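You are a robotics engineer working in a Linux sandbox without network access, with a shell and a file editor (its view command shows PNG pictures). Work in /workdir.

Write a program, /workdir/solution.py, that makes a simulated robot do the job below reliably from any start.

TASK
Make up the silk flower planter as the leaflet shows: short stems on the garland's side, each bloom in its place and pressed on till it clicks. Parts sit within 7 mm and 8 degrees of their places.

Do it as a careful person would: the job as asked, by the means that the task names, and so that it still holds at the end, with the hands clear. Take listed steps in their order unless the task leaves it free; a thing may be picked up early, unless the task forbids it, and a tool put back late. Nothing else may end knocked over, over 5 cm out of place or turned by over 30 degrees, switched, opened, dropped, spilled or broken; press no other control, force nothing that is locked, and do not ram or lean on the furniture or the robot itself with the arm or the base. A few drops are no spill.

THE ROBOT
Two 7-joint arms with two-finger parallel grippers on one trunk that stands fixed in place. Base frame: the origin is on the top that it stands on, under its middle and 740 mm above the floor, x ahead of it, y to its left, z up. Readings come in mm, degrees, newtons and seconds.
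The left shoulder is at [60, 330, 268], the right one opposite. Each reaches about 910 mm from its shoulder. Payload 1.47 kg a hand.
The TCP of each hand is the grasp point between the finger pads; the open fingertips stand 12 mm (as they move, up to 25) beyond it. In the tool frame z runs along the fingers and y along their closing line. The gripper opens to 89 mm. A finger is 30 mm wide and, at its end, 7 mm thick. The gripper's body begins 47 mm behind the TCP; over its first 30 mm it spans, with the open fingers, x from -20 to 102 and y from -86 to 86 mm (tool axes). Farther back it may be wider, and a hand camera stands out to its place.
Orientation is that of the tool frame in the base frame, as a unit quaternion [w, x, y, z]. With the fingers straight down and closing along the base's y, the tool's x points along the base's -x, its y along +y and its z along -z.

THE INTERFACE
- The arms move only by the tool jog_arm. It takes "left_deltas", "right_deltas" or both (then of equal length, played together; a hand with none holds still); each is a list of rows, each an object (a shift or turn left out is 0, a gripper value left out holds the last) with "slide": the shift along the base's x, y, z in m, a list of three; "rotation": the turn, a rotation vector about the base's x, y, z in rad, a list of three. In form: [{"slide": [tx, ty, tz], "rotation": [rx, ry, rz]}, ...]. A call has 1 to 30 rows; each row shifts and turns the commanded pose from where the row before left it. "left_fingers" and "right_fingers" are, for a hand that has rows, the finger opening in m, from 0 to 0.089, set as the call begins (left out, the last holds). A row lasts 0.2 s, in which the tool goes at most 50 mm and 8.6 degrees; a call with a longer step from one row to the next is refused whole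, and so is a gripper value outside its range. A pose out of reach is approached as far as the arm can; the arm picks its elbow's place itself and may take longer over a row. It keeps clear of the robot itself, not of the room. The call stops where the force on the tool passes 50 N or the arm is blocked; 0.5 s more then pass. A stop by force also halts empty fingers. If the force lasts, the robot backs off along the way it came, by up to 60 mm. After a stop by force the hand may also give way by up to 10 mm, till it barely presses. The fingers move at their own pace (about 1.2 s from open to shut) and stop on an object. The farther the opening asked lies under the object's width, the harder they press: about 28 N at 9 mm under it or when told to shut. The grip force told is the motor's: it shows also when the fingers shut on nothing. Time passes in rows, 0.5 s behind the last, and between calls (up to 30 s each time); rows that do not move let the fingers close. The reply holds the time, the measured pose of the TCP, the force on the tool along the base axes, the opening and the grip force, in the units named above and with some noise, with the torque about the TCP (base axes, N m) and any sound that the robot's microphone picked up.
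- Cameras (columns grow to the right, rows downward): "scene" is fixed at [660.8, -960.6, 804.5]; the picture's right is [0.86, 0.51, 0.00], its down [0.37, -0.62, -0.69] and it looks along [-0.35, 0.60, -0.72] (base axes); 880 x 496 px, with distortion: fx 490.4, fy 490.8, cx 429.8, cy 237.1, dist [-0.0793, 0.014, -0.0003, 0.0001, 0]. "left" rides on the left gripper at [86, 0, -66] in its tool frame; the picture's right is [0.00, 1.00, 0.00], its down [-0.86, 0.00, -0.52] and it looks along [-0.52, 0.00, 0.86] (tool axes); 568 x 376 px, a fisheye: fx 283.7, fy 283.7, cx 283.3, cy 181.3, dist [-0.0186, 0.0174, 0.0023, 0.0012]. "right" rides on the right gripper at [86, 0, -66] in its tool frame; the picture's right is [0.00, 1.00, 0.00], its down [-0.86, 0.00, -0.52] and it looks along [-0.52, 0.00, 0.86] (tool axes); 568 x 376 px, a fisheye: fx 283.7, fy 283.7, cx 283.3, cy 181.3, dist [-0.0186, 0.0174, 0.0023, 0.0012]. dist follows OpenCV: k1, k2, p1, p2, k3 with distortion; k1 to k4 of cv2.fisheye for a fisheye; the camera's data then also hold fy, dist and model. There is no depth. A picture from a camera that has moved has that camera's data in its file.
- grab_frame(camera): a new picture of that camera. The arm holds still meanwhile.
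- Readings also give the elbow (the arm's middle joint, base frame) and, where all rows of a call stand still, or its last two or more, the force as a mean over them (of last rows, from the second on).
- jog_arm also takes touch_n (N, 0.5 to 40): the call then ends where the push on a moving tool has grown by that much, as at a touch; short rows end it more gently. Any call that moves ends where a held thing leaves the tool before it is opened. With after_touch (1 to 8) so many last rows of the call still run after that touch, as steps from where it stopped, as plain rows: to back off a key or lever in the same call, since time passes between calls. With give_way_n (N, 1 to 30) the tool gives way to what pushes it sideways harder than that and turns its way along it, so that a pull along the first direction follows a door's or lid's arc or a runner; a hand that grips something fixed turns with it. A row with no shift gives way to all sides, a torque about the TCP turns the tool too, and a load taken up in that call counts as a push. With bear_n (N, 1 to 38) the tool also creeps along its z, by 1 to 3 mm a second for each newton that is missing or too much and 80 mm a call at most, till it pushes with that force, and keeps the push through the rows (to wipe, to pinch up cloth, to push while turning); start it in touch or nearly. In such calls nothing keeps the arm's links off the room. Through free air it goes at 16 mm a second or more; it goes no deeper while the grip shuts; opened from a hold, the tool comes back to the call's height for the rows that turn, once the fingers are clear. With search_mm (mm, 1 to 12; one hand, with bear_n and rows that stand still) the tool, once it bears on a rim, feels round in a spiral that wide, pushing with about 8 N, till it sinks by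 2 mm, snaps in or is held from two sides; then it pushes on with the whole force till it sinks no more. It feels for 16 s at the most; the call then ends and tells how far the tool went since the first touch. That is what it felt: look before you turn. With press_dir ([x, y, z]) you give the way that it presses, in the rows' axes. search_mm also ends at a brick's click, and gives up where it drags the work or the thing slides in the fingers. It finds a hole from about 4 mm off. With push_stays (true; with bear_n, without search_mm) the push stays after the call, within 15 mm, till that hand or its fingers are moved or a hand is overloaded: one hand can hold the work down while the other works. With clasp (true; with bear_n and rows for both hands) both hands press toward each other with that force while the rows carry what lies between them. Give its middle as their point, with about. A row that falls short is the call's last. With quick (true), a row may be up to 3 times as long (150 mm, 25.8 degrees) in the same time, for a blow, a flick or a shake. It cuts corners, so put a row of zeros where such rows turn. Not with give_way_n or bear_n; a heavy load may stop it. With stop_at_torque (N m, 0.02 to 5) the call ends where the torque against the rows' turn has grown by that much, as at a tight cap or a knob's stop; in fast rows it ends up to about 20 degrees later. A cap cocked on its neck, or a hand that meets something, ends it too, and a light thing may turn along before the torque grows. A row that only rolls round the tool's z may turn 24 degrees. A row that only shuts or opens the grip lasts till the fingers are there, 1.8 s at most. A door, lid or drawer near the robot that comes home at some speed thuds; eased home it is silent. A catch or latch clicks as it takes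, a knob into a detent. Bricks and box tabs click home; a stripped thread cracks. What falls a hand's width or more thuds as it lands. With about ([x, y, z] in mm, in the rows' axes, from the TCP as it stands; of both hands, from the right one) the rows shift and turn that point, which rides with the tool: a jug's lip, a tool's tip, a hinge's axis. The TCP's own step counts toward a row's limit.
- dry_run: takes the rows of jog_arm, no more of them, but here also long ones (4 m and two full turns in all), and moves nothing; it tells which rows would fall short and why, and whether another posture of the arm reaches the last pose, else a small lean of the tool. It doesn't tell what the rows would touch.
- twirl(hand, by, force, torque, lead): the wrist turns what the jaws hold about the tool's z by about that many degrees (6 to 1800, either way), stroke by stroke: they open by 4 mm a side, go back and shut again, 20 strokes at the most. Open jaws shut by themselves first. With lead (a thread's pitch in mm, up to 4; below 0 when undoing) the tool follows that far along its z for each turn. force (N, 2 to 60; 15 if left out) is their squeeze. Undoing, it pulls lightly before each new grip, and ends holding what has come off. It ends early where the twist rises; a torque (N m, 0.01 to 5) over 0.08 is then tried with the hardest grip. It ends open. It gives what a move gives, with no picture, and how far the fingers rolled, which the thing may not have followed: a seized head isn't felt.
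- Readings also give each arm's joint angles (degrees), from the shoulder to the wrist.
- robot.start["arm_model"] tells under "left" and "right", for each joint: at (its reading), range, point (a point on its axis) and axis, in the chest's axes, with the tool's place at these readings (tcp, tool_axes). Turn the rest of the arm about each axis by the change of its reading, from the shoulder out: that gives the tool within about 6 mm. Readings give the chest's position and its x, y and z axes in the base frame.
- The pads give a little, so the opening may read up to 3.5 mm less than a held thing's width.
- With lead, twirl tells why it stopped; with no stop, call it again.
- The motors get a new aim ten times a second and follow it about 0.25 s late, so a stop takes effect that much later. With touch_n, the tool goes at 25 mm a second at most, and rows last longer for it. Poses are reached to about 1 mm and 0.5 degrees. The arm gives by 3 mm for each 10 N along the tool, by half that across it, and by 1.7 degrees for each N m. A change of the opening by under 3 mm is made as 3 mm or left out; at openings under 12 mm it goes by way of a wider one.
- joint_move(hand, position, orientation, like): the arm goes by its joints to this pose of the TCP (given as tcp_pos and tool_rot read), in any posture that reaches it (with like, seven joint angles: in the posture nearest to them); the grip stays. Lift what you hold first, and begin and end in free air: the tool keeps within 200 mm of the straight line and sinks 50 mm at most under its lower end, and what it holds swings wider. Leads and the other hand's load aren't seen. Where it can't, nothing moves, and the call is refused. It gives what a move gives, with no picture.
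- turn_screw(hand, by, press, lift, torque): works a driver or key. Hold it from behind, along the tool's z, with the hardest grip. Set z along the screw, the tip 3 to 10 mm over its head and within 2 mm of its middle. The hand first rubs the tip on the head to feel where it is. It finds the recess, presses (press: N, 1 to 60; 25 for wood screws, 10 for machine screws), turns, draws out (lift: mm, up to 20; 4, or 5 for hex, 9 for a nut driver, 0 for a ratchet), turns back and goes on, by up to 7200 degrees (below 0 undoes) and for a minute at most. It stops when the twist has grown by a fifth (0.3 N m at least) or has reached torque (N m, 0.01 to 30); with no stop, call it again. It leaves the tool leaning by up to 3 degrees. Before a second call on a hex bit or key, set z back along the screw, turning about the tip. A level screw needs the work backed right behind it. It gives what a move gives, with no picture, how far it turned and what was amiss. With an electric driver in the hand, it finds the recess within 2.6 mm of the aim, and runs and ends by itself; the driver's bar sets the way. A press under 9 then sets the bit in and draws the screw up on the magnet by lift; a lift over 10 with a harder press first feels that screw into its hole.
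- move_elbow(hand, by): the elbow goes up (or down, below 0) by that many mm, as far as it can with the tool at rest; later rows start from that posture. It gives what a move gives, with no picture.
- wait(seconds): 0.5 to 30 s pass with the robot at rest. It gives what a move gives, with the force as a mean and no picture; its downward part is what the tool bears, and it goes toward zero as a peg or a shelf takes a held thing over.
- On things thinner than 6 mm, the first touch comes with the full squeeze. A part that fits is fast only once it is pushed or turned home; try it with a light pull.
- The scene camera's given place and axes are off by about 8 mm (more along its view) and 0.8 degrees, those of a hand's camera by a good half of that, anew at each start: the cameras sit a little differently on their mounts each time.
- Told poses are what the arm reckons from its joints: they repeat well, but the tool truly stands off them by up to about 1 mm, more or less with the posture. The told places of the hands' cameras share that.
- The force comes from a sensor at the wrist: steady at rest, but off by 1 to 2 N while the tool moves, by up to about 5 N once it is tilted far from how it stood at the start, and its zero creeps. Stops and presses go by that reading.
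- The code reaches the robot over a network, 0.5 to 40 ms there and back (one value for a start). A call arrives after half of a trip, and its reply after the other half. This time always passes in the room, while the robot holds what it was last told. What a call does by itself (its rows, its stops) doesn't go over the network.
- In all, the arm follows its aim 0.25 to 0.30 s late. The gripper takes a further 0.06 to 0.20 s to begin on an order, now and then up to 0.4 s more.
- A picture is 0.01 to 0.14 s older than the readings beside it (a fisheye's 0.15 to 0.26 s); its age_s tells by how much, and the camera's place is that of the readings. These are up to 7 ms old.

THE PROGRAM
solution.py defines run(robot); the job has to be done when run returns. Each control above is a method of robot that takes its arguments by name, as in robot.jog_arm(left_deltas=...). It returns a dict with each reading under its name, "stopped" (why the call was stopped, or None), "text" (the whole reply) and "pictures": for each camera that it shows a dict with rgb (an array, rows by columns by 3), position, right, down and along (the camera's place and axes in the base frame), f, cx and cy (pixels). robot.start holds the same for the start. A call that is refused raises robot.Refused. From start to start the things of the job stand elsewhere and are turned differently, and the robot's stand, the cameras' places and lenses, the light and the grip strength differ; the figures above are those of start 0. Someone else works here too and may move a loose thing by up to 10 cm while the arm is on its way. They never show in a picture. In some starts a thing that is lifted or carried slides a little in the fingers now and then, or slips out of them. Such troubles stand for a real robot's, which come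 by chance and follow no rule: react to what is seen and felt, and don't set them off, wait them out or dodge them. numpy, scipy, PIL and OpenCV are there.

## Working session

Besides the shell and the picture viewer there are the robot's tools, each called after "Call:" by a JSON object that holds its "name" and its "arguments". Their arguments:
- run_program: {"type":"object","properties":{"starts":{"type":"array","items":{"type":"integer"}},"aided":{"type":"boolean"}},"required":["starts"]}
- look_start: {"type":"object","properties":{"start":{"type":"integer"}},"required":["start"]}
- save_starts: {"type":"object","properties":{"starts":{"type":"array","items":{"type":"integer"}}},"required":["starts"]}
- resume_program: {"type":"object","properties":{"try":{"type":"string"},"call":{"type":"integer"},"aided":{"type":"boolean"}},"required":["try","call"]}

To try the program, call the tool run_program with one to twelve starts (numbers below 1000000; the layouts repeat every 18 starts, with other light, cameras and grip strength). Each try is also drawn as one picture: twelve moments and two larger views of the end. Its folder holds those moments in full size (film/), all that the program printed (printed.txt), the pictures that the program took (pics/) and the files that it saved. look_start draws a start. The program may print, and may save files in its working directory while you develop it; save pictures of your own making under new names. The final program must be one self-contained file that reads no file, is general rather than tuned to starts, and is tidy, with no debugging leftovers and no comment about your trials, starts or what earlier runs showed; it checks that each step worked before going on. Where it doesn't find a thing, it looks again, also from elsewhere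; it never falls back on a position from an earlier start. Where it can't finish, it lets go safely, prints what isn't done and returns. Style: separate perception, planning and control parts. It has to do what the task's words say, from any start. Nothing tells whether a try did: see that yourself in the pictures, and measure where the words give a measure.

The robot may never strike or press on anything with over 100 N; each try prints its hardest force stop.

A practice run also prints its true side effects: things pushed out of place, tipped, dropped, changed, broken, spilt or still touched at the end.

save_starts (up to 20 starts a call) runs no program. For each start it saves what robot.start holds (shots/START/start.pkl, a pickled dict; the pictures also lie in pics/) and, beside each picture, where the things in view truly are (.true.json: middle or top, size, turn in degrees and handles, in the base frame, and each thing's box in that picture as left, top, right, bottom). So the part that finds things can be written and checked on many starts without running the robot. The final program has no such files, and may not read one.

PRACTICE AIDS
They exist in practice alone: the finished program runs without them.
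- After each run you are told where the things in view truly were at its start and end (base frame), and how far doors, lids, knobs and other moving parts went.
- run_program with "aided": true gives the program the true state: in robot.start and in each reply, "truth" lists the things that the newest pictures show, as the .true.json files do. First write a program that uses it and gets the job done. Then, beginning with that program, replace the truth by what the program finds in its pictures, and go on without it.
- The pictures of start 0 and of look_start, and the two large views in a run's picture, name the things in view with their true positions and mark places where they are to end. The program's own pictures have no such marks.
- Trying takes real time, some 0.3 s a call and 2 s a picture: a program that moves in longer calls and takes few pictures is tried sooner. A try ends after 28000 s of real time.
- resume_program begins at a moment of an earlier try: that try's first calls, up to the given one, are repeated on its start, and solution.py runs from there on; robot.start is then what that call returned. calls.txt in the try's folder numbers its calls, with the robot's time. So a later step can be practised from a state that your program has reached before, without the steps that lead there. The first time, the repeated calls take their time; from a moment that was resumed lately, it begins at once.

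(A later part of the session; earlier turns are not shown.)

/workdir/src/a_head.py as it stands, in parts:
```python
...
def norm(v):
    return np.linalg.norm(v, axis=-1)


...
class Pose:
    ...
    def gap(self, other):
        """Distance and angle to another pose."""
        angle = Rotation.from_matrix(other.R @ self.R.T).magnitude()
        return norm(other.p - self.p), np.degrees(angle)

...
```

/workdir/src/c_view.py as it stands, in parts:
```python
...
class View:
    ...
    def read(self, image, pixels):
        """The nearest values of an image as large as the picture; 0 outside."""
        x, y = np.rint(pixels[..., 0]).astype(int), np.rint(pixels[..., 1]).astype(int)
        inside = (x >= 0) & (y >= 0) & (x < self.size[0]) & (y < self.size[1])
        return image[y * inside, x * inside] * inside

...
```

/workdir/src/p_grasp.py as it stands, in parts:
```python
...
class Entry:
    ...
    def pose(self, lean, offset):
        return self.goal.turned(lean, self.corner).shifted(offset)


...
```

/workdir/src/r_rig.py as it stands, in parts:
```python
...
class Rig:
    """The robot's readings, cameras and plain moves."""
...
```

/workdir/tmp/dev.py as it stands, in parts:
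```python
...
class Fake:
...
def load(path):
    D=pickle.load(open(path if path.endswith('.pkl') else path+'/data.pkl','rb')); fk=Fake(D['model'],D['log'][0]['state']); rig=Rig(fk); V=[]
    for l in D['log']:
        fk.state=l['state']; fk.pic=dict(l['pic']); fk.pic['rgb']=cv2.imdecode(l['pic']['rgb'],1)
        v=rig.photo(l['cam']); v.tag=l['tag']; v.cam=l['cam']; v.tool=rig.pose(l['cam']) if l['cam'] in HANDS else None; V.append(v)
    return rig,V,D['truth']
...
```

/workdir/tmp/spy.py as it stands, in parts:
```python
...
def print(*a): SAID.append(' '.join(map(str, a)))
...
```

```bash
cd /workdir && cat src/d_fit.py src/e_find.py; cat tmp/dev.py
```

```text
RANGE = 640.0


def shown(views, points, walls=(), grow=0):
    """The colour classes that each view shows at the points, and within so many pixels of them."""
    table = np.zeros((len(views), *points.shape[:-1]), np.uint8)
    for row, view in zip(table, views):
        classes = view.classes
        for axis in (0, 1):
            classes = np.bitwise_or.reduce([np.roll(classes, by, axis) for by in range(-grow, grow + 1)])
        row[...] = view.read(classes * (view.classes > 0), view.pixels(points)) * (norm(points - view.pose.p) < RANGE)
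        if walls:
            row[row > 0] *= ~view.behind(points[row > 0], walls)
    return table


def votes(classes, colours, against=BACKGROUND):
    """For each point, how many views show one of the colours there and how many show that it isn't."""
    return (classes & colours > 0).sum(0), ((classes & colours == 0) & (classes & against > 0)).sum(0)


def silhouette(eye, pieces, spacing):
    """Points along the joint outline of convex pieces (each given by its corners) as seen from the eye,
    the ways that lead out of it there, and the number of each point's piece."""
    middle = np.vstack(pieces).mean(0)
    frame = Pose(eye, axes_from(middle - eye, (0.48, 0.6, 0.64)))
    if min(frame.into(corners)[:, 2].min() for corners in pieces) < 10:
        return np.zeros((0, 3)), np.zeros((0, 3)), np.zeros(0, int)

    def flattened(points):
        local = frame.into(points)
        return local[:, :2] / local[:, 2:] * norm(middle - eye)

    rows, rims = [], []
    for number, corners in enumerate(pieces):
        flat = flattened(corners)
        ring = cv2.convexHull(flat.astype(np.float32), returnPoints=False)[:, 0]
        ring = np.append(ring, ring[0])
        travelled = np.concatenate([[0], np.cumsum(norm(np.diff(flat[ring], axis=0)) + 1e-6)])
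        at = np.interp(np.arange(spacing / 2, travelled[-1], spacing), travelled, np.arange(len(ring)))
        a, b = corners[ring[at.astype(int)]], corners[ring[at.astype(int) + 1]]
        rows.append(np.column_stack([a + (at % 1)[:, None] * (b - a), b - a, np.full(len(at), number)]))
        rims.append(flat[ring])
    rows = np.vstack(rows)
    points, numbers = rows[:, :3], rows[:, 6].astype(int)
    normals = unit(np.cross(rows[:, 3:6], points - eye))
    beside, outer = flattened(points + 1.5 * normals), np.ones(len(points), bool)
    for rim in rims:
        run, offset = np.diff(rim, axis=0), beside[:, None] - rim[:-1]
        outer &= np.any(run[:, 0] * offset[..., 1] < run[:, 1] * offset[..., 0], 1)
    return points[outer], normals[outer], numbers[outer]


def edges(view, points, normals, colours, reach):
    """How far out along the normals the colours end (nan where they don't), and the size of a pixel there."""
    pixel = norm(points - view.pose.p) / view.focal[0]
    half = int(min(2 * reach / pixel.min(), 60)) + 7
    offsets = np.arange(-half, half + 1) * pixel[:, None] / 2
    pixels = view.pixels(points[:, None] + offsets[..., None] * normals[:, None])
    classes = view.read(view.classes, pixels)
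    inside = classes & colours[:, None] > 0
    outside = (classes > 0) & ~inside
    k = np.arange(3, 2 * half - 4)
    ends = inside[:, k] & inside[:, k - 2] & ~inside[:, k + 1] & outside[:, k + 2] & outside[:, k + 4]
    at = k[np.argmin(np.where(ends, np.abs(k - half), np.inf), 1)]
    rows = np.arange(len(points))[:, None]
    profile = view.colours(pixels[rows, at[:, None] + np.arange(-3, 5)])
    contrast = profile[:, :1] - profile[:, -1:]
    share = ((profile - profile[:, -1:]) * contrast).sum(-1) / ((contrast ** 2).sum(-1) + 1e-6)
    found = offsets[rows[:, 0], at] + (np.clip(share, 0, 1).sum(1) - 3.5) * pixel / 2
    return np.where(ends.any(1), found, np.nan), pixel


def outline_offsets(thing, views, walls, reach):
    """Rows of point, normal, offset of the edge found there, and its uncertainty, over all outlines in view."""
    solids, colours, exactness = zip(*thing.pieces())
    pieces, colours, exactness = [solid.corners() for solid in solids], np.array(colours), np.array(exactness)
    probes = np.vstack([corners[::max(len(corners) // 8, 1)] for corners in pieces] + [thing.middle])
    rows = [np.zeros((0, 8))]
    for view in views:
        if norm(thing.middle - view.pose.p) > RANGE or not view.read(view.classes, view.pixels(probes)).any():
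            continue
        points, normals, numbers = silhouette(view.pose.p, pieces, 8.0 if isinstance(thing, Crate) else 2.5)
        clear = ~view.behind(points, walls)
        for out in (-1.5, 2.5):
            clear &= view.read(view.classes, view.pixels(points + out * normals)) > 0
        if clear.any():
            points, normals, numbers = points[clear], normals[clear], numbers[clear]
            offsets, pixel = edges(view, points, normals, colours[numbers], reach)
            rows.append(np.column_stack([points, normals, offsets, np.hypot(exactness[numbers], 0.5 * pixel)]))
    return np.vstack(rows)


ON_TABLE = (20, 20, 1e-3, 1e-3, 1e-3, 10)
ANYHOW = (10, 10, 10, 15, 15, 15)
CAMERA_DOUBT = (4, 4, 8, 0.5, 0.5, 0.5)


def fit(thing, views, walls=(), doubt=ANYHOW, pivot=None, reaches=(8, 5, 3, 2)):
    """The thing moved till its outlines meet the edges in the pictures, and the share of them that then do.

    Its place is in doubt by so many mm and degrees along and about the pivot's axes."""
    pivot = pivot or Pose(thing.middle)
    moved, share = np.zeros(6), 0.0
    for reach in reaches:
        now = pivot.nudged(moved)
        rows = outline_offsets(thing.placed(now * pivot.inverse()), views, walls, reach)
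        found = rows[np.isfinite(rows[:, 6])]
        if len(found) < 12:
            return thing, 0.0
        points, normals, offsets, sigma = found[:, :3], found[:, 3:6], found[:, 6], found[:, 7]
        J = np.hstack([normals @ pivot.R, np.radians(np.cross(points - now.p, normals) @ pivot.R)])
        prior = np.diag(1.0 / np.square(doubt))
        step = np.zeros(6)
        for tolerance in (reach / 2, reach / 3, reach / 5, reach / 8):
            weights = 0.2 / sigma ** 2 / (1 + ((offsets - J @ step) / np.maximum(1.5 * sigma, tolerance)) ** 2)
            step = np.linalg.solve(J.T * weights @ J + prior, J.T @ (weights * offsets) - prior @ moved)
        moved += step
        share = (np.abs(offsets - J @ step) < 2.5 * sigma).sum() / (len(rows) + 10)
    return thing.placed(pivot.nudged(moved) * pivot.inverse()), share


def rectangle_matches(evidence, step, inside, outside, yaws):
    """The best places (score, cell, yaw) for a rectangle on evidence of 1 with its rim on evidence of -1."""
    radius = int(np.abs(outside).max() * 1.25 / step) + 2
    offsets = grid(*[np.arange(-radius, radius + 1) * step] * 2, [0])[:, :, 0]
    scores = []
    for yaw in yaws:
        x, y, _ = np.moveaxis(offsets @ turn(UP, yaw), -1, 0)
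        within, rim = ((x > x0) & (x < x1) & (y > y0) & (y < y1) for x0, x1, y0, y1 in (inside, outside))
        kernel = within / within.sum() - (rim & ~within) / (rim & ~within).sum()
        scores.append(cv2.filter2D(evidence, -1, kernel / 2, borderType=cv2.BORDER_CONSTANT))
    best = np.max(scores, 0)
    peaks = np.argwhere((best == ndimage.maximum_filter(best, 17)) & (best > 0.4))
    return sorted(((best[i, j], (i, j), yaws[np.argmax([score[i, j] for score in scores])]) for i, j in peaks), reverse=True)[:3]


def find_crate(kind, views, table, walls=(), floor=0.0, least=0.95):
    """A crate, by its outline in the views laid together at the height of its top; None if it isn't seen."""
    if kind == "leaflet":
        height, x, yaws = 0.0, LEAFLET[0] / 2, range(-90, 90, 3)
        inside, outside = (-x, x, 0, 60), (-x - 25, x + 25, -25, 60)
    else:
        height, x, y, yaws = floor + SIZES[kind][2], SIZES[kind][0] / 2, SIZES[kind][1] / 2, range(0, 180, 3)
        inside, outside = (-x, x, -y, y), (-x - 14, x + 14, -y - 14, y + 14)
    cells = table.points(5.0, [height])[:, :, 0]
    yes, no = votes(shown(views, cells, walls), {"planter": WHITE, "holder": OLIVE}.get(kind, COLOURS[kind]),
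                    TABLE if kind == "planter" else BACKGROUND)
    found = []
    for score, cell, yaw in rectangle_matches((yes - 3 * no) / np.maximum(yes + 3 * no, 1), 5.0, inside, outside, yaws):
        crate = Crate(kind, Pose(level(cells[cell]) + floor * UP, table.frame.R @ turn(UP, yaw)))
        crate, share = fit(crate, views, walls, ON_TABLE, reaches=(12, 6, 3))
        found.append((score + share, crate))
    worth, crate = max(found, key=lambda pair: pair[0], default=(0, None))
    return crate if worth > least else None


def find_holes(view, holder, reach):
    """The holder's empty holes that show in the view: their numbers and pixels."""
    numbers, pixels = [], []
    offsets = grid(*[np.arange(-reach - 9, reach + 9.1, 0.5)] * 2, [0])[:, :, 0]
    for number, hole in enumerate(holder.pose.out(HOLES)):
        sight = view.pose.p - hole
        if norm(sight) > 520 or angle_between(sight, holder.pose.R[:, 2]) > 66:
            continue
        patch = view.pixels(hole + offsets)
        light, classes = view.colours(patch)[..., 1], view.read(view.classes, patch)
        if (classes == OLIVE).mean() < 0.3:
            continue
        top = ndimage.grey_closing(ndimage.gaussian_filter(light, 1.5), 35) + 1
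        blobs, count = ndimage.label(light < 0.55 * top)
        spots = []
        for label in range(1, count + 1):
            blob = blobs == label
            if not 30 < blob.sum() / 4 < 95:
                continue
            reach_out = ndimage.distance_transform_edt(~blob) / 2
            rim = (reach_out > 2.5) & (reach_out < 4)
            darkness = np.clip(0.85 - light / top, 0, 0.55) * (reach_out < 2)
            centre = np.tensordot(darkness, offsets, 2) / darkness.sum()
            if (classes[rim] == OLIVE).mean() > 0.75 and norm(offsets[blob] - centre).max() < 6.5 and norm(centre) < reach:
                spots.append(centre)
        if spots:
            numbers.append(number)
            pixels.append(view.pixels(hole + min(spots, key=norm)))
    return numbers, np.array(pixels)


def fit_holes(holder, views, cameras=(), reach=6.0, doubt=ON_TABLE):
    """The holder placed by its holes, and how many were seen. The cameras named are corrected along with it."""
    sightings = [(view, *find_holes(view, holder, reach)) for view in views]
    sightings = [sighting for sighting in sightings if sighting[1]]
    count = sum(len(numbers) for _, numbers, _ in sightings)
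    if count < 2:
        return holder, count
    top = Pose(SIZES["holder"][2] * UP)
    scale = np.concatenate([doubt] + [CAMERA_DOUBT] * len(cameras))

    def pose_for(six):
        return (holder.pose * top).nudged(six) * top.inverse()

    def misses(x):
        corrections = dict(zip(cameras, (x * scale)[6:].reshape(-1, 6)))
        rows = [x]
        for view, numbers, pixels in sightings:
            eye = view.told.nudged(corrections.get(view.camera, view.camera.correction))
            holes = pose_for((x * scale)[:6]).out(HOLES[numbers])
            sigma = 0.15 + 0.25 * view.focal[0] / norm(holes - eye.p)
            rows.append(((view.pixels(holes, eye) - pixels) / sigma[:, None]).ravel())
        return np.concatenate(rows)

    start = np.concatenate([np.zeros(6)] + [camera.correction for camera in cameras]) / scale
    found = optimize.least_squares(misses, start, loss="soft_l1", f_scale=2.0).x * scale
    for camera, correction in zip(cameras, found[6:].reshape(-1, 6)):
        camera.correction = correction
    return Crate("holder", pose_for(found[:6])), count


def fit_rim(planter, views):
    """The planter placed by the bright top of its walls."""
    x, y, z = np.array(SIZES["planter"]) * [0.5, 0.5, 1] - [PLANTER_WALL / 2, PLANTER_WALL / 2, 0]
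    marks = [(side * np.array([a, b, 0]) + z * UP, side * np.array(out)) for side in (-1, 1) for a, b, out in
             [(a, y, (0, 1, 0)) for a in np.linspace(8 - x, x - 8, 40)] + [(x, b, (1, 0, 0)) for b in np.linspace(8 - y, y - 8, 16)]]
    points, normals = np.array(marks, float).transpose(1, 0, 2)
    step, half = 0.25, int(PLANTER_WALL / 2 / 0.25)
    offsets = np.arange(-16, 16.1, step)
    response = np.zeros((len(points), len(offsets)))
    for view in views:
        pixels = view.pixels(planter.pose.out(points[:, None] + offsets[:, None] * normals[:, None]))
        slope = ndimage.gaussian_filter1d(np.log(view.colours(pixels)[..., 0] + 6), 3, order=1)
        slope *= ndimage.minimum_filter1d(view.read(view.classes, pixels), 13) > 0
        response += np.roll(np.maximum(slope, 0), half, 1) + np.roll(np.maximum(-slope, 0), -half, 1)
    effect = np.column_stack([normals[:, :2], np.radians(np.cross(points, normals)[:, 2])])
    best = np.zeros(3)
    for spread in (1.0, 0.15):
        moves = best + spread * grid(*[np.linspace(-reach, reach, 17) for reach in (5, 5, 2)]).reshape(-1, 3)
        cells = np.rint((moves @ effect.T - offsets[0]) / step).astype(int)
        best = moves[np.argmax(response[np.arange(len(points)), cells].sum(1) - 1e-3 * norm(moves) ** 2)]
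    return Crate("planter", planter.pose * upright((*best[:2], 0), best[2]))


def garland_shares(planter, views, walls):
    """For the planter's -y and +y wall, the share of it that is painted blue; nan where no view shows it well."""
    shares = []
    for side in (-1, 1):
        points = planter.pose.out(grid(np.arange(-90, 90), [side * (SIZES["planter"][1] / 2 + 0.3)], np.arange(12, 46)).reshape(-1, 3))
        seen = []
        for view in views:
            pixels = view.pixels(points)
            clear = (view.read(view.classes, pixels) & (TABLE | PALE | PURPLE) > 0) & ~view.behind(points, walls)
            sight = view.pose.p - points.mean(0)
            if clear.mean() > 0.5 and norm(sight) < 420 and angle_between(sight, side * planter.pose.R[:, 1]) < 62:
                blue = view.read(view.tint[..., 1], pixels)[clear]
                seen.append((blue > np.median(blue) + 0.2).mean())
        shares.append(np.mean(seen) if seen else np.nan)
    return shares


def presence(thing, views, walls):
    """From -1 where the views show that a thing is not there to 1 where they show its colour; 0 where they don't tell."""
    against = TABLE if isinstance(thing, Crate) else BACKGROUND
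    yes, no = votes(shown(views, thing.probes(), walls, grow=2), COLOURS[thing.kind], against)
    return (yes.sum() - no.sum()) / (yes.sum() + no.sum() + 6)


class Hull:
    """The space over the table that no view shows to be empty, colour by colour, apart from what is known."""
    COARSE, FINE = 9.0, 3.0

    def __init__(self, views, table, crates, known):
        self.views, self.table = views, table
        self.walls = [wall for crate in crates for wall in crate.walls()]
        self.pale = [crate.box for crate in crates if crate.kind in ("planter", "leaflet")]
        self.solids = [solid for crate in crates for solid in crate.solids()] + known
        cells = table.points(self.COARSE, np.arange(self.COARSE / 2, 200, self.COARSE)).reshape(-1, 3)
        self.cells = cells[table.holds(cells, 10)]
        self.classes = shown(views, self.cells, grow=4)

    def _kept(self, points, colours, grow):
        classes = shown(self.views, points, self.walls, grow)
        if colours == WHITE:
            for row, view in zip(classes, self.views):
                eye = view.pose.p
                ground = eye + (points - eye) * (eye[2] / np.maximum(eye[2] - points[:, 2:], 1))
                pale = [np.isfinite(box.crossed(eye, points)) for box in self.pale] + [~self.table.holds(ground, 25)]
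                row[np.any(pale, 0) & (row & WHITE > 0)] = 0
        yes, no = votes(classes, colours)
        return points[(yes >= 2) & (yes >= 4 * no + 1)]

    def points(self, colours):
        yes, no = votes(self.classes, colours, TABLE)
        cells = self.cells[(yes >= 2) & (yes > 2 * no)]
        cells = self._kept(cells[clearance(self.solids, cells, 0.0) > -2], colours, 4)
        points = (cells[:, None] + self.FINE * grid(*[(-1, 0, 1)] * 3).reshape(-1, 3) @ self.table.frame.R.T).reshape(-1, 3)
        return self._kept(points[clearance(self.solids, points, 0.0) > 2.5], colours, 0)


def longest_line(points):
    """A point on, and the way of, the longest unbroken straight row of the points, and that row's points."""
    a = points[RANDOM.integers(len(points), size=4000)]
    b = points[RANDOM.integers(len(points), size=4000)]
    pairs = np.flatnonzero((norm(a - b) > 30) & (norm(a - b) < 170))[:700]
    best = (0, None)
    for start, way in zip(a[pairs], unit(b - a)[pairs]):
        along = (points - start) @ way
        close = (norm(points - start - along[:, None] * way) < 3.5) & (np.abs(along) < 190)
        filled = np.bincount(((along[close] + 190) / 5).astype(int), minlength=77)
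        gains = np.cumsum(np.where(filled > 0, 1 + 0.03 * np.minimum(filled, 6), -0.8))
        end = np.argmax(gains - np.minimum.accumulate(gains))
        begin = np.argmin(gains[:end + 1])
        if gains[end] - gains[begin] > best[0]:
            best = gains[end] - gains[begin], close & (along + 190 > 5 * begin + 5) & (along + 190 < 5 * end + 5)
    return points[best[1]] if best[0] > 11 else None


def stems_on_line(middle, line, views, walls, kinds):
    """The stems along a line whose length and leaves suit the pictures best, each with its worth."""
    options = []
    for way in (line, -line):
        spots = middle + np.arange(-230.0, 230.0)[:, None] * way
        yes, no = votes(shown(views, spots, walls, grow=1), GREEN)
        green = np.cumsum(np.where(spots[:, 2] < -3, -3, (yes - 2 * no) / np.maximum(yes + 2 * no, 2)))
        ring = 9 * heading(np.arange(0, 360, 30.0)) @ axes_from(way, (0.36, 0.48, 0.8)).T
        yes, no = votes(shown(views, spots[:, None] + ring, walls), GREEN)
        leafy = np.cumsum(np.minimum((yes > no).mean(1), 0.4))
        for kind in kinds:
            length = STEM_LENGTH[kind]
            feet = np.arange(int(232 - length), 229)
            ends = feet + int(length)
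            floating = np.minimum(spots[feet, 2], spots[ends, 2]) > 42
            worth = (green[ends] - green[feet]) / 124 + (leafy[ends - 42] - leafy[ends - 60]) / 40 - 0.2 * floating
            peaks = np.flatnonzero(worth == ndimage.maximum_filter1d(worth, 13))
            options += [(worth[k], Part(kind, spots[feet[k]], way)) for k in peaks]
    options.sort(key=lambda option: -option[0])
    return [option for option in options[:5] if option[0] > options[0][0] - 0.3]


def best_stem(middle, line, views, walls, kinds=tuple(STEM_LENGTH)):
    """The stem that fits best along a line, the share of its outline that is seen, and its worth."""
    options = [(*fit(stem, views, walls, reaches=(6, 4, 2)), worth)
               for worth, stem in stems_on_line(middle, line, views, walls, kinds)]
    return max(options, key=lambda option: 1.5 * option[1] + option[2])


def find_stems(hull):
    """The stems, the surest first."""
    points, found = hull.points(GREEN), []
    for _ in range(18):
        row = longest_line(points) if len(points) > 20 else None
        if row is None:
            break
        line = np.linalg.svd(row - row.mean(0), full_matrices=False)[2][0]
        stem, share, worth = best_stem(row.mean(0), line, hull.views, hull.walls)
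        taken = clearance([solid for _, seen in found for solid in seen.solids()], stem.probes(), 0.0)
        if share > 0.3 and share + worth > 1.0 and (taken < 3).mean() < 0.45:
            found.append((share, stem))
            points = points[clearance(stem.solids(), points, 0.0) > 4]
        points = points[cdist(points, row).min(1) > (2 if share > 0.3 else 6)]
    return [stem for _, stem in sorted(found, key=lambda pair: -pair[0])]


SHIFT_ONLY = (10, 10, 15, 1e-3, 1e-3, 1e-3)


def find_blooms(hull, kind):
    """The blooms of one colour."""
    points, blooms = hull.points(COLOURS[kind]), []
    for _ in range(4):
        if len(points) < 250:
            break
        tries = points[RANDOM.integers(len(points), size=200)]
        middle = tries[np.argmax((cdist(tries, points) < 20).sum(1))]
        for _ in range(4):
            middle = points[norm(points - middle) < 26].mean(0)
        bloom, share = fit(Part(kind, middle - BLOOM_WAIST * UP, UP), hull.views, hull.walls, SHIFT_ONLY)
        filled = (norm(points - bloom.middle) < 24).sum() > 350
        if share > 0.4 and filled and all(norm(bloom.middle - seen.middle) > 30 for seen in blooms):
            blooms.append(bloom)
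        points = points[norm(points - middle) > 30]
    return blooms


def socket_evidence(middle, axes, views, walls):
    """For each axis that a bloom with this middle may have, how well the views show its socket there."""
    sockets = middle - axes * (BLOOM_WAIST - 4.5)
    probes = sockets[:, None] + 2.5 * grid(*[(-1, 1)] * 3).reshape(-1, 3)
    evidence = np.zeros(len(axes))
    for view, classes in zip(views, shown(views, probes, walls)):
        sight = unit(probes - view.pose.p)
        beyond = np.maximum(((probes - middle) * sight).sum(-1, keepdims=True), 0)
        bare = norm(probes - beyond * sight - middle) > BLOOM_WIDTH / 2 - 3
        evidence += (np.where(classes & (GREEN | OLIVE) > 0, 1.0, -0.7 * (classes > 0)) * bare).mean(1)
    return evidence


def study_bloom(bloom, views, walls, ground):
    """The bloom with its lean, which its socket gives away, and the share of its outline that is seen.

    One whose waist is as high over the ground as when it stands, and whose socket isn't seen aside, stands."""
    bloom, share = fit(bloom, views, walls, SHIFT_ONLY)
    middle = bloom.middle
    leans = np.array([UP] + [turn(heading(yaw), lean) @ UP for lean in range(12, 100, 12) for yaw in range(0, 360, 12)])
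    low = middle[2] - ground < BLOOM_WAIST - 3
    likely = np.exp(-((angle_between(leans, UP) - 52) / 25) ** 2) if low else np.exp(-(angle_between(leans, UP) / 10) ** 2)
    axis = leans[np.argmax(socket_evidence(middle, leans, views, walls) + 0.5 * likely)]
    leaning, leaning_share = fit(Part(bloom.kind, middle - BLOOM_WAIST * axis, axis), views, walls, (5, 5, 5, 8, 8, 8), reaches=(5, 3, 2))
    if leaning.lean > 9:
        return leaning, leaning_share
    return fit(Part(bloom.kind, leaning.middle - BLOOM_WAIST * UP, UP), views, walls, SHIFT_ONLY, reaches=(3, 2))


def study_load(load, view):
    """The load as the hand's own picture shows it, in the tool frame; None if it isn't there."""
    believed = load.placed(view.tool)
    if load.kind == "holder":
        seen, count = fit_holes(believed, [view.bare()], reach=15, doubt=(8, 0.5, 3, 0.2, 4, 0.2))
        if seen.pose.gap(believed.pose)[1] < 2.2:
            seen, count = fit_holes(believed, [view.bare()], reach=15, doubt=(8, 0.5, 3, 0.2, 0.2, 0.2))
        return seen.placed(view.tool.inverse()) if count >= 2 else None
    along = (np.array([0, 0, fingertip(7) - 8]) - load.foot) @ load.axis
    pivot = view.tool * Pose(load.at(along), axes_from(load.axis, (0, 1, 0)))
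    doubt = (0.5, 1.0, 3.0, 3.0, 1.5, 1e-3) if load.is_stem else (1.0, 1.5, 1.5, 3.0, 5.0, 1e-3)
    seen, share = fit(believed, [view.bare()], (), doubt, pivot, reaches=(10, 6, 3, 2))
    return seen.placed(view.tool.inverse()) if share > 0.2 else None


import sys,pickle,glob,time,os
SRC=sorted(glob.glob('/workdir/src/*.py'))
for f in SRC: exec(compile(open(f).read(),f,'exec'))
np.set_printoptions(suppress=True,precision=2,linewidth=200)
class Fake:
    def __init__(s,model,state): s.start=dict(state,arm_model=model)
    def wait(s,seconds): return s.state
    def grab_frame(s,camera): return {'pictures':{camera:s.pic}}
def load(path):
    D=pickle.load(open(path if path.endswith('.pkl') else path+'/data.pkl','rb')); fk=Fake(D['model'],D['log'][0]['state']); rig=Rig(fk); V=[]
    for l in D['log']:
        fk.state=l['state']; fk.pic=dict(l['pic']); fk.pic['rgb']=cv2.imdecode(l['pic']['rgb'],1)
        v=rig.photo(l['cam']); v.tag=l['tag']; v.cam=l['cam']; v.tool=rig.pose(l['cam']) if l['cam'] in HANDS else None; V.append(v)
    return rig,V,D['truth']
def mont(ims,nc,sc=1,path='/workdir/tmp/a.png'):
    ims=[cv2.resize(np.clip(i,0,255).astype(np.uint8),None,fx=sc,fy=sc,interpolation=cv2.INTER_AREA if sc<1 else cv2.INTER_CUBIC) for i in ims]
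    ims=[i if i.ndim==3 else np.dstack([i]*3) for i in ims]
    h=max(i.shape[0] for i in ims); w=max(i.shape[1] for i in ims)
    ims=[cv2.copyMakeBorder(i,0,h-i.shape[0],0,w-i.shape[1],0) for i in ims]
    while len(ims)%nc: ims.append(ims[0]*0)
    cv2.imwrite(path,np.vstack([np.hstack(ims[k:k+nc]) for k in range(0,len(ims),nc)])[:,:,::-1])
def tpart(t):
    ax=heading(t['yaw'])*np.sin(np.radians(t['tilt']))+UP*np.cos(np.radians(t['tilt']))
    kind=t['name'].split()[0]; p=Part(kind,np.zeros(3),ax); c=np.array(t['centre'],float)
    if p.is_stem and t['tilt']>45: c=c+3*UP
    p.foot=c-ax*p.length/2; return p
PAL=np.zeros((256,3)); 
for b,c in ((TABLE,(110,150,200)),(WHITE,(255,255,255)),(WOOD,(220,160,90)),(OLIVE,(130,160,40)),(GREEN,(0,130,30)),(RED,(230,0,0)),(YELLOW,(255,240,0)),(PURPLE,(150,0,220))): PAL[b]=c
RUNS=['014_start0','015_start7','015_start5','015_start9','015_start12','015_start13','015_start14']
def calibrated(r):
    rig,V,T=load('/workdir/runs/'+r); table=find_table(V[0]); S=[v for v in V if v.tag=='survey']
    for v in S: v.renew()
    h=find_crate('holder',S,table,least=0.5); C=[v for v in V if v.tag in('survey','calib')]
    for reach in (18,5):
        for cam in [rig.cameras[k] for k in HANDS if k!=V[1].cam]+[V[1].camera]: h,n=fit_holes(h,[v for v in C if v.camera is cam],[cam],reach)
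        for v in V: v.renew()
    return rig,V,T,table,h

def report(found,T,name):
    left=[t for t in T if t['name'].endswith(name)]; seen=[]
    for t in left:
        if all(norm(np.array(t['centre'])-u['centre'])>3 for u in seen): seen.append(t)
    for p in found:
        c=p.at(p.length/2); t=min(seen,key=lambda t:norm(c-tpart(t).at(tpart(t).length/2))) if seen else None
        if t is None or norm(c-t['centre'])>25: print('    EXTRA',p.kind,c,getattr(p,'dbg','')); continue
        q=tpart(t); seen.remove(t); e=c-q.at(q.length/2); a=angle_between(p.axis,q.axis)
        if p.is_stem and t['tilt'] in ((86,69,91,93) if q.kind=='long' else (83,)): a=abs(p.lean-t['tilt'])
        bad=(p.is_stem and (p.kind!=q.kind or a>4)) or norm(e)>7.5
        print('    BAD' if bad else '    ok ',p.kind,q.kind,'tilt',t['tilt'],e.round(1),round(a,1),getattr(p,'dbg',''))
    for t in seen: print('    MISSED',t['name'],t['centre'],t['tilt'])
def overlay(v,things,sc=2,box=None,gain=None):
    im=v.rgb*(gain or min(2.2,235/np.percentile(v.rgb,98)))
    im=cv2.resize(np.clip(im,0,255).astype(np.uint8),None,fx=sc,fy=sc,interpolation=cv2.INTER_CUBIC)
    for t in things:
        P,N,k=silhouette(v.pose.p,[s.corners() for s,_,_ in t.pieces()],4 if isinstance(t,Crate) else 1.5)
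        for x,y in (v.pixels(P)+0.5)*sc-0.5:
            if 0<=x<im.shape[1]-1 and 0<=y<im.shape[0]-1: im[int(y+.5),int(x+.5)]=(255,0,255)
    if box is not None:
        c=((v.pixels(box[0])+.5)*sc).astype(int); h=box[1]; im=cv2.copyMakeBorder(im,2*h,2*h,2*h,2*h,0); c=np.clip(c,-h,[im.shape[1]-3*h,im.shape[0]-3*h])
        im=im[c[1]+h:c[1]+3*h,c[0]+h:c[0]+3*h]
    return im

def undump(d):
    return Crate(d[0],Pose(d[1],d[2])) if d[0] in SIZES or d[0]=='leaflet' else Part(*d)
class Run:
    def __init__(s,name):
        s.D=D=pickle.load(open(glob.glob('/workdir/runs/'+name+'/data.pkl')[0],'rb')); s.L=D['log']; s.E=D['events']
        s.fk=Fake(D['model'],s.L[0]['state']); s.rig=Rig(s.fk); t=D['table']; s.table=Table(Pose(t[0],t[1]),t[2],t[3]); s.cache={}
        for k,l in enumerate(s.L):
            if len(s.rig.cameras[l['cam']].table_tints)<7: s.view(k)
        s.cache={}
    def at(s,n): return max(k for k,l in enumerate(s.L) if l['n']<=n)
    def corr(s,k,cam):
        return next((l['corr'] for l in s.L[k:] if l['cam']==cam),None)
    def view(s,k,corr=None):
        l=s.L[k]; s.fk.state=l['state']; s.fk.pic=dict(l['pic']); s.fk.pic['rgb']=cv2.imdecode(l['pic']['rgb'],1)
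        s.rig.loads=dict.fromkeys(HANDS)
        if l['load']: s.rig.loads[l['cam']]=undump(l['load'])
        s.rig.cameras[l['cam']].correction=l['corr'] if corr is None else corr
        v=s.rig.photo(l['cam']); v.number=k; v.tag=l['tag']; v.cam=l['cam']; v.load=s.rig.loads.get(l['cam']); v.truth=l['truth']; return v
    def views(s,ks,last=None):
        last=max(ks)+1 if last is None else last
        def c(k):
            x=s.corr(last,s.L[k]['cam']); return [l['corr'] for l in s.L if l['cam']==s.L[k]['cam']][-1] if x is None else x
        return [s.view(k,c(k)) for k in ks]
    def event(s,what,n): return [e for e in s.E if e['what']==what and e['n']<=n][-1]
    def scene(s,e):
        feet=[Turned(level(a.shoulder),UP,[(0,75),(300,75)]) for a in s.rig.arms.values()]
        sc=Scene(s.table,CAMERA_POLE+feet); sc.crates={c[0]:undump(c) for c in e['crates']}; sc.loose=[undump(p) for p in e['loose']]
        sc.mounted={k:undump(p) for k,p in e['mounted'].items()}; return sc
def zoom(v,things,at,h=150,sc=2,gain=None): return overlay(v,things,sc,(at,h),gain)
```

```bash
cd /workdir && cat > tmp/q.py <<'EOF'
exec(open('/workdir/tmp/dev.py').read())
np.set_printoptions(suppress=True,precision=0,linewidth=220)
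tot=0
for r in sorted(glob.glob('runs/018_*')):
    D=pickle.load(open(r+'/data.pkl','rb')); fk=Fake(D['model'],D['log'][0]['state']); rig=Rig(fk)
    M=D['moves']; tot+=len(M)
    print(r,len(M))
    for m in M:
        if m['ok']: continue
        a=rig.arms[m['hand']]; q0=np.array(m['q'][m['hand']]); q1=np.array(m['like'])
        Q=np.linspace(q0,q1,21); P=np.array([a.pose(q).p for q in Q]); line=np.linspace(P[0],P[-1],21)
        print(m['n'],m['hand'][0],q0,'->',q1,'P',P[0],P[-1],'dev',norm(P-line).max().round(),'sink',(min(P[0,2],P[-1,2])-P[:,2].min()).round(),'ang',round(a.pose(q0).gap(a.pose(q1))[1]),m['load'] and m['load'][0])
print(tot)
EOF
python3 tmp/q.py; grep -h REFUSED runs/018_*/log.txt | head -3; cat runs/018_start3/calls.txt | grep -i -m3 refus; ls runs/018_start3 | head -20
```

```text
runs/018_start0 168
211 r [  23.  -41.  -16.  158. -125.  -47.   61.] -> [ -1. -39. -10. 157. -78. -10.  45.] P [ 249. -103.  298.] [ 483. -290.  360.] dev 52.0 sink 0.0 ang 67 long
212 r [ -7. -36.  -5. 142. -83. -16.  59.] -> [-28. -35.  -2. 148. -34.  24.  36.] P [ 511. -290.  481.] [ 440. -566.  353.] dev 53.0 sink 0.0 ang 63 long
212 r [ -7. -36.  -5. 142. -83. -16.  59.] -> [-23. -35.  -3. 137. -47.  22.  44.] P [ 511. -290.  481.] [ 478. -553.  469.] dev 37.0 sink 0.0 ang 53 long
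255 r [  16.  -14.   -3.  152. -152.  -66.   37.] -> [ 21. -18.   5. 158. -77. -16.  11.] P [ 151. -185.  191.] [361. -35. 197.] dev 58.0 sink 5.0 ang 60 short
256 r [   8.  -17.    0.  145. -102.  -17.   11.] -> [  1. -20.   2. 139. -48.  32. -20.] P [ 467. -126.  259.] [ 543. -351.  297.] dev 57.0 sink 0.0 ang 55 short
256 r [   8.  -17.    0.  145. -102.  -17.   11.] -> [  1. -18.   2. 125. -49.  45. -18.] P [ 467. -126.  259.] [ 568. -393.  400.] dev 77.0 sink 0.0 ang 64 short
256 r [   8.  -17.    0.  145. -102.  -17.   11.] -> [ 20. -12.  12. 134. -38.  27.  23.] P [ 467. -126.  259.] [513. -79. 281.] dev 49.0 sink 0.0 ang 64 short
256 r [   8.  -17.    0.  145. -102.  -17.   11.] -> [ 16.   7.   0. 132. -56.  29.  96.] P [ 467. -126.  259.] [ 563. -231.  131.] dev 47.0 sink 0.0 ang 131 short
256 r [   8.  -17.    0.  145. -102.  -17.   11.] -> [ 19.  -5.  -7. 139. -77.   5.  52.] P [ 467. -126.  259.] [ 556. -170.  216.] dev 13.0 sink 0.0 ang 67 short
256 r [   8.  -17.    0.  145. -102.  -17.   11.] -> [  6.  -8.   4. 127. -97. -11.  58.] P [ 467. -126.  259.] [ 570. -113.  348.] dev 3.0 sink 0.0 ang 49 short
258 r [ -28.  -17.   34.   96. -147.  -53.   72.] -> [   1.   -5.   10.  114. -100.  -12.   83.] P [ 467. -125.  480.] [606. -95. 428.] dev 40.0 sink 0.0 ang 70 short
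259 r [   3.  -13.    9.  102. -105.  -27.   98.] -> [ 17.  -3.  -3. 117. -79.   0.  96.] P [523. -47. 607.] [ 638. -114.  408.] dev 27.0 sink 0.0 ang 43 short
406 l [ 68.  47.   3.  47.  15.  75. 149.] -> [74. 47.  4. 47. -3. 75.  1.] P [ 250. -368.  265.] [ 241. -366.  254.] dev 3.0 sink 0.0 ang 158 short
406 l [ 68.  47.   3.  47.  15.  75. 149.] -> [ 68.  39.   6.  49.   2.  82. -16.] P [ 250. -368.  265.] [ 257. -325.  326.] dev 1.0 sink 0.0 ang 171 short
406 l [ 68.  47.   3.  47.  15.  75. 149.] -> [74. 40. -4. 43.  1. 89. -0.] P [ 250. -368.  265.] [ 266. -307.  344.] dev 4.0 sink 0.0 ang 155 short
407 l [75. 51.  2. 54.  9. 89. -6.] -> [  79.   47.    5.   46.  -21.   76. -146.] P [ 170. -292.  149.] [ 235. -372.  264.] dev 13.0 sink 0.0 ang 152 short
417 l [ 26. -14.  31. 113. -30.  46.  93.] -> [ 26. -50.   0.  96.   0.  54.  93.] P [393. -99. 435.] [296. 214. 818.] dev 60.0 sink 0.0 ang 61 None
runs/018_start1 224
222 r [  13.  -30.   -3.  163. -104.  -23.   31.] -> [ 23. -38.  -2. 160. -57.   7.   5.] P [ 343. -110.  209.] [ 440. -142.  306.] dev 24.0 sink 0.0 ang 27 long
222 r [  13.  -30.   -3.  163. -104.  -23.   31.] -> [  7. -31.   3. 146. -72.  -3.  42.] P [ 343. -110.  209.] [ 509. -167.  388.] dev 19.0 sink 0.0 ang 49 long
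224 r [ -12.  -34.   18.  119. -137.  -60.   83.] -> [ -3. -32.  11. 129. -87. -20.  62.] P [ 344. -110.  430.] [484. -99. 538.] dev 40.0 sink 0.0 ang 48 long
225 r [ -7. -27.  15. 114. -95. -31.  70.] -> [  4. -28.   6. 132. -41.  15.  45.] P [463. -56. 612.] [ 563. -237.  486.] dev 59.0 sink 0.0 ang 57 long
225 r [ -7. -27.  15. 114. -95. -31.  70.] -> [ 36. -10.  10. 123. -70.  -0.  78.] P [463. -56. 612.] [409. 144. 432.] dev 38.0 sink 0.0 ang 41 long
runs/018_start3 250
751 l [ 63. -21.   1.  97.  -4.  56.  34.] -> [ 51. -49.   0. 101.   0.  42.  34.] P [ 284. -107.  612.] [239. 108. 832.] dev 24.0 sink 0.0 ang 39 None
runs/018_start9 114
80 l [ 74.  52.   2.  44.  -5.  73. -88.] -> [70. 36.  1. 73. 10. 59.  6.] P [ 269. -373.  220.] [ 250. -335.  218.] dev 4.0 sink 0.0 ang 104 holder
153 l [ 61.  50.   4.  46.  14.  88. 108.] -> [ 62.  38.  12.  67.  -9.  72. -42.] P [ 295. -296.  212.] [ 299. -289.  213.] dev 6.0 sink 3.0 ang 162 holder
153 l [ 61.  50.   4.  46.  14.  88. 108.] -> [ 63.  40.  11.  55.  -5.  83. -24.] P [ 295. -296.  212.] [ 290. -292.  268.] dev 2.0 sink 0.0 ang 142 holder
756
[211  325s c 34] REFUSED joint_move it found no way there; nothing moved [ -1. -39. -10. 157. -78. -10.  45.] [  22.7  -41.   -16.   158.1 -124.6  -47.    60.8]
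[212  327s c 34] REFUSED joint_move it found no way there; nothing moved [-28. -35.  -2. 148. -34.  24.  36.] [ -7.1 -36.   -5.2 141.9 -82.6 -15.6  59.4]
[212  327s c 34] REFUSED joint_move it found no way there; nothing moved [-23. -35.  -3. 137. -47.  22.  44.] [ -7.1 -36.   -5.2 141.9 -82.6 -15.6  59.4]
calls.txt
data.pkl
film
film.png
log.txt
pics
printed.txt
solution.py
```

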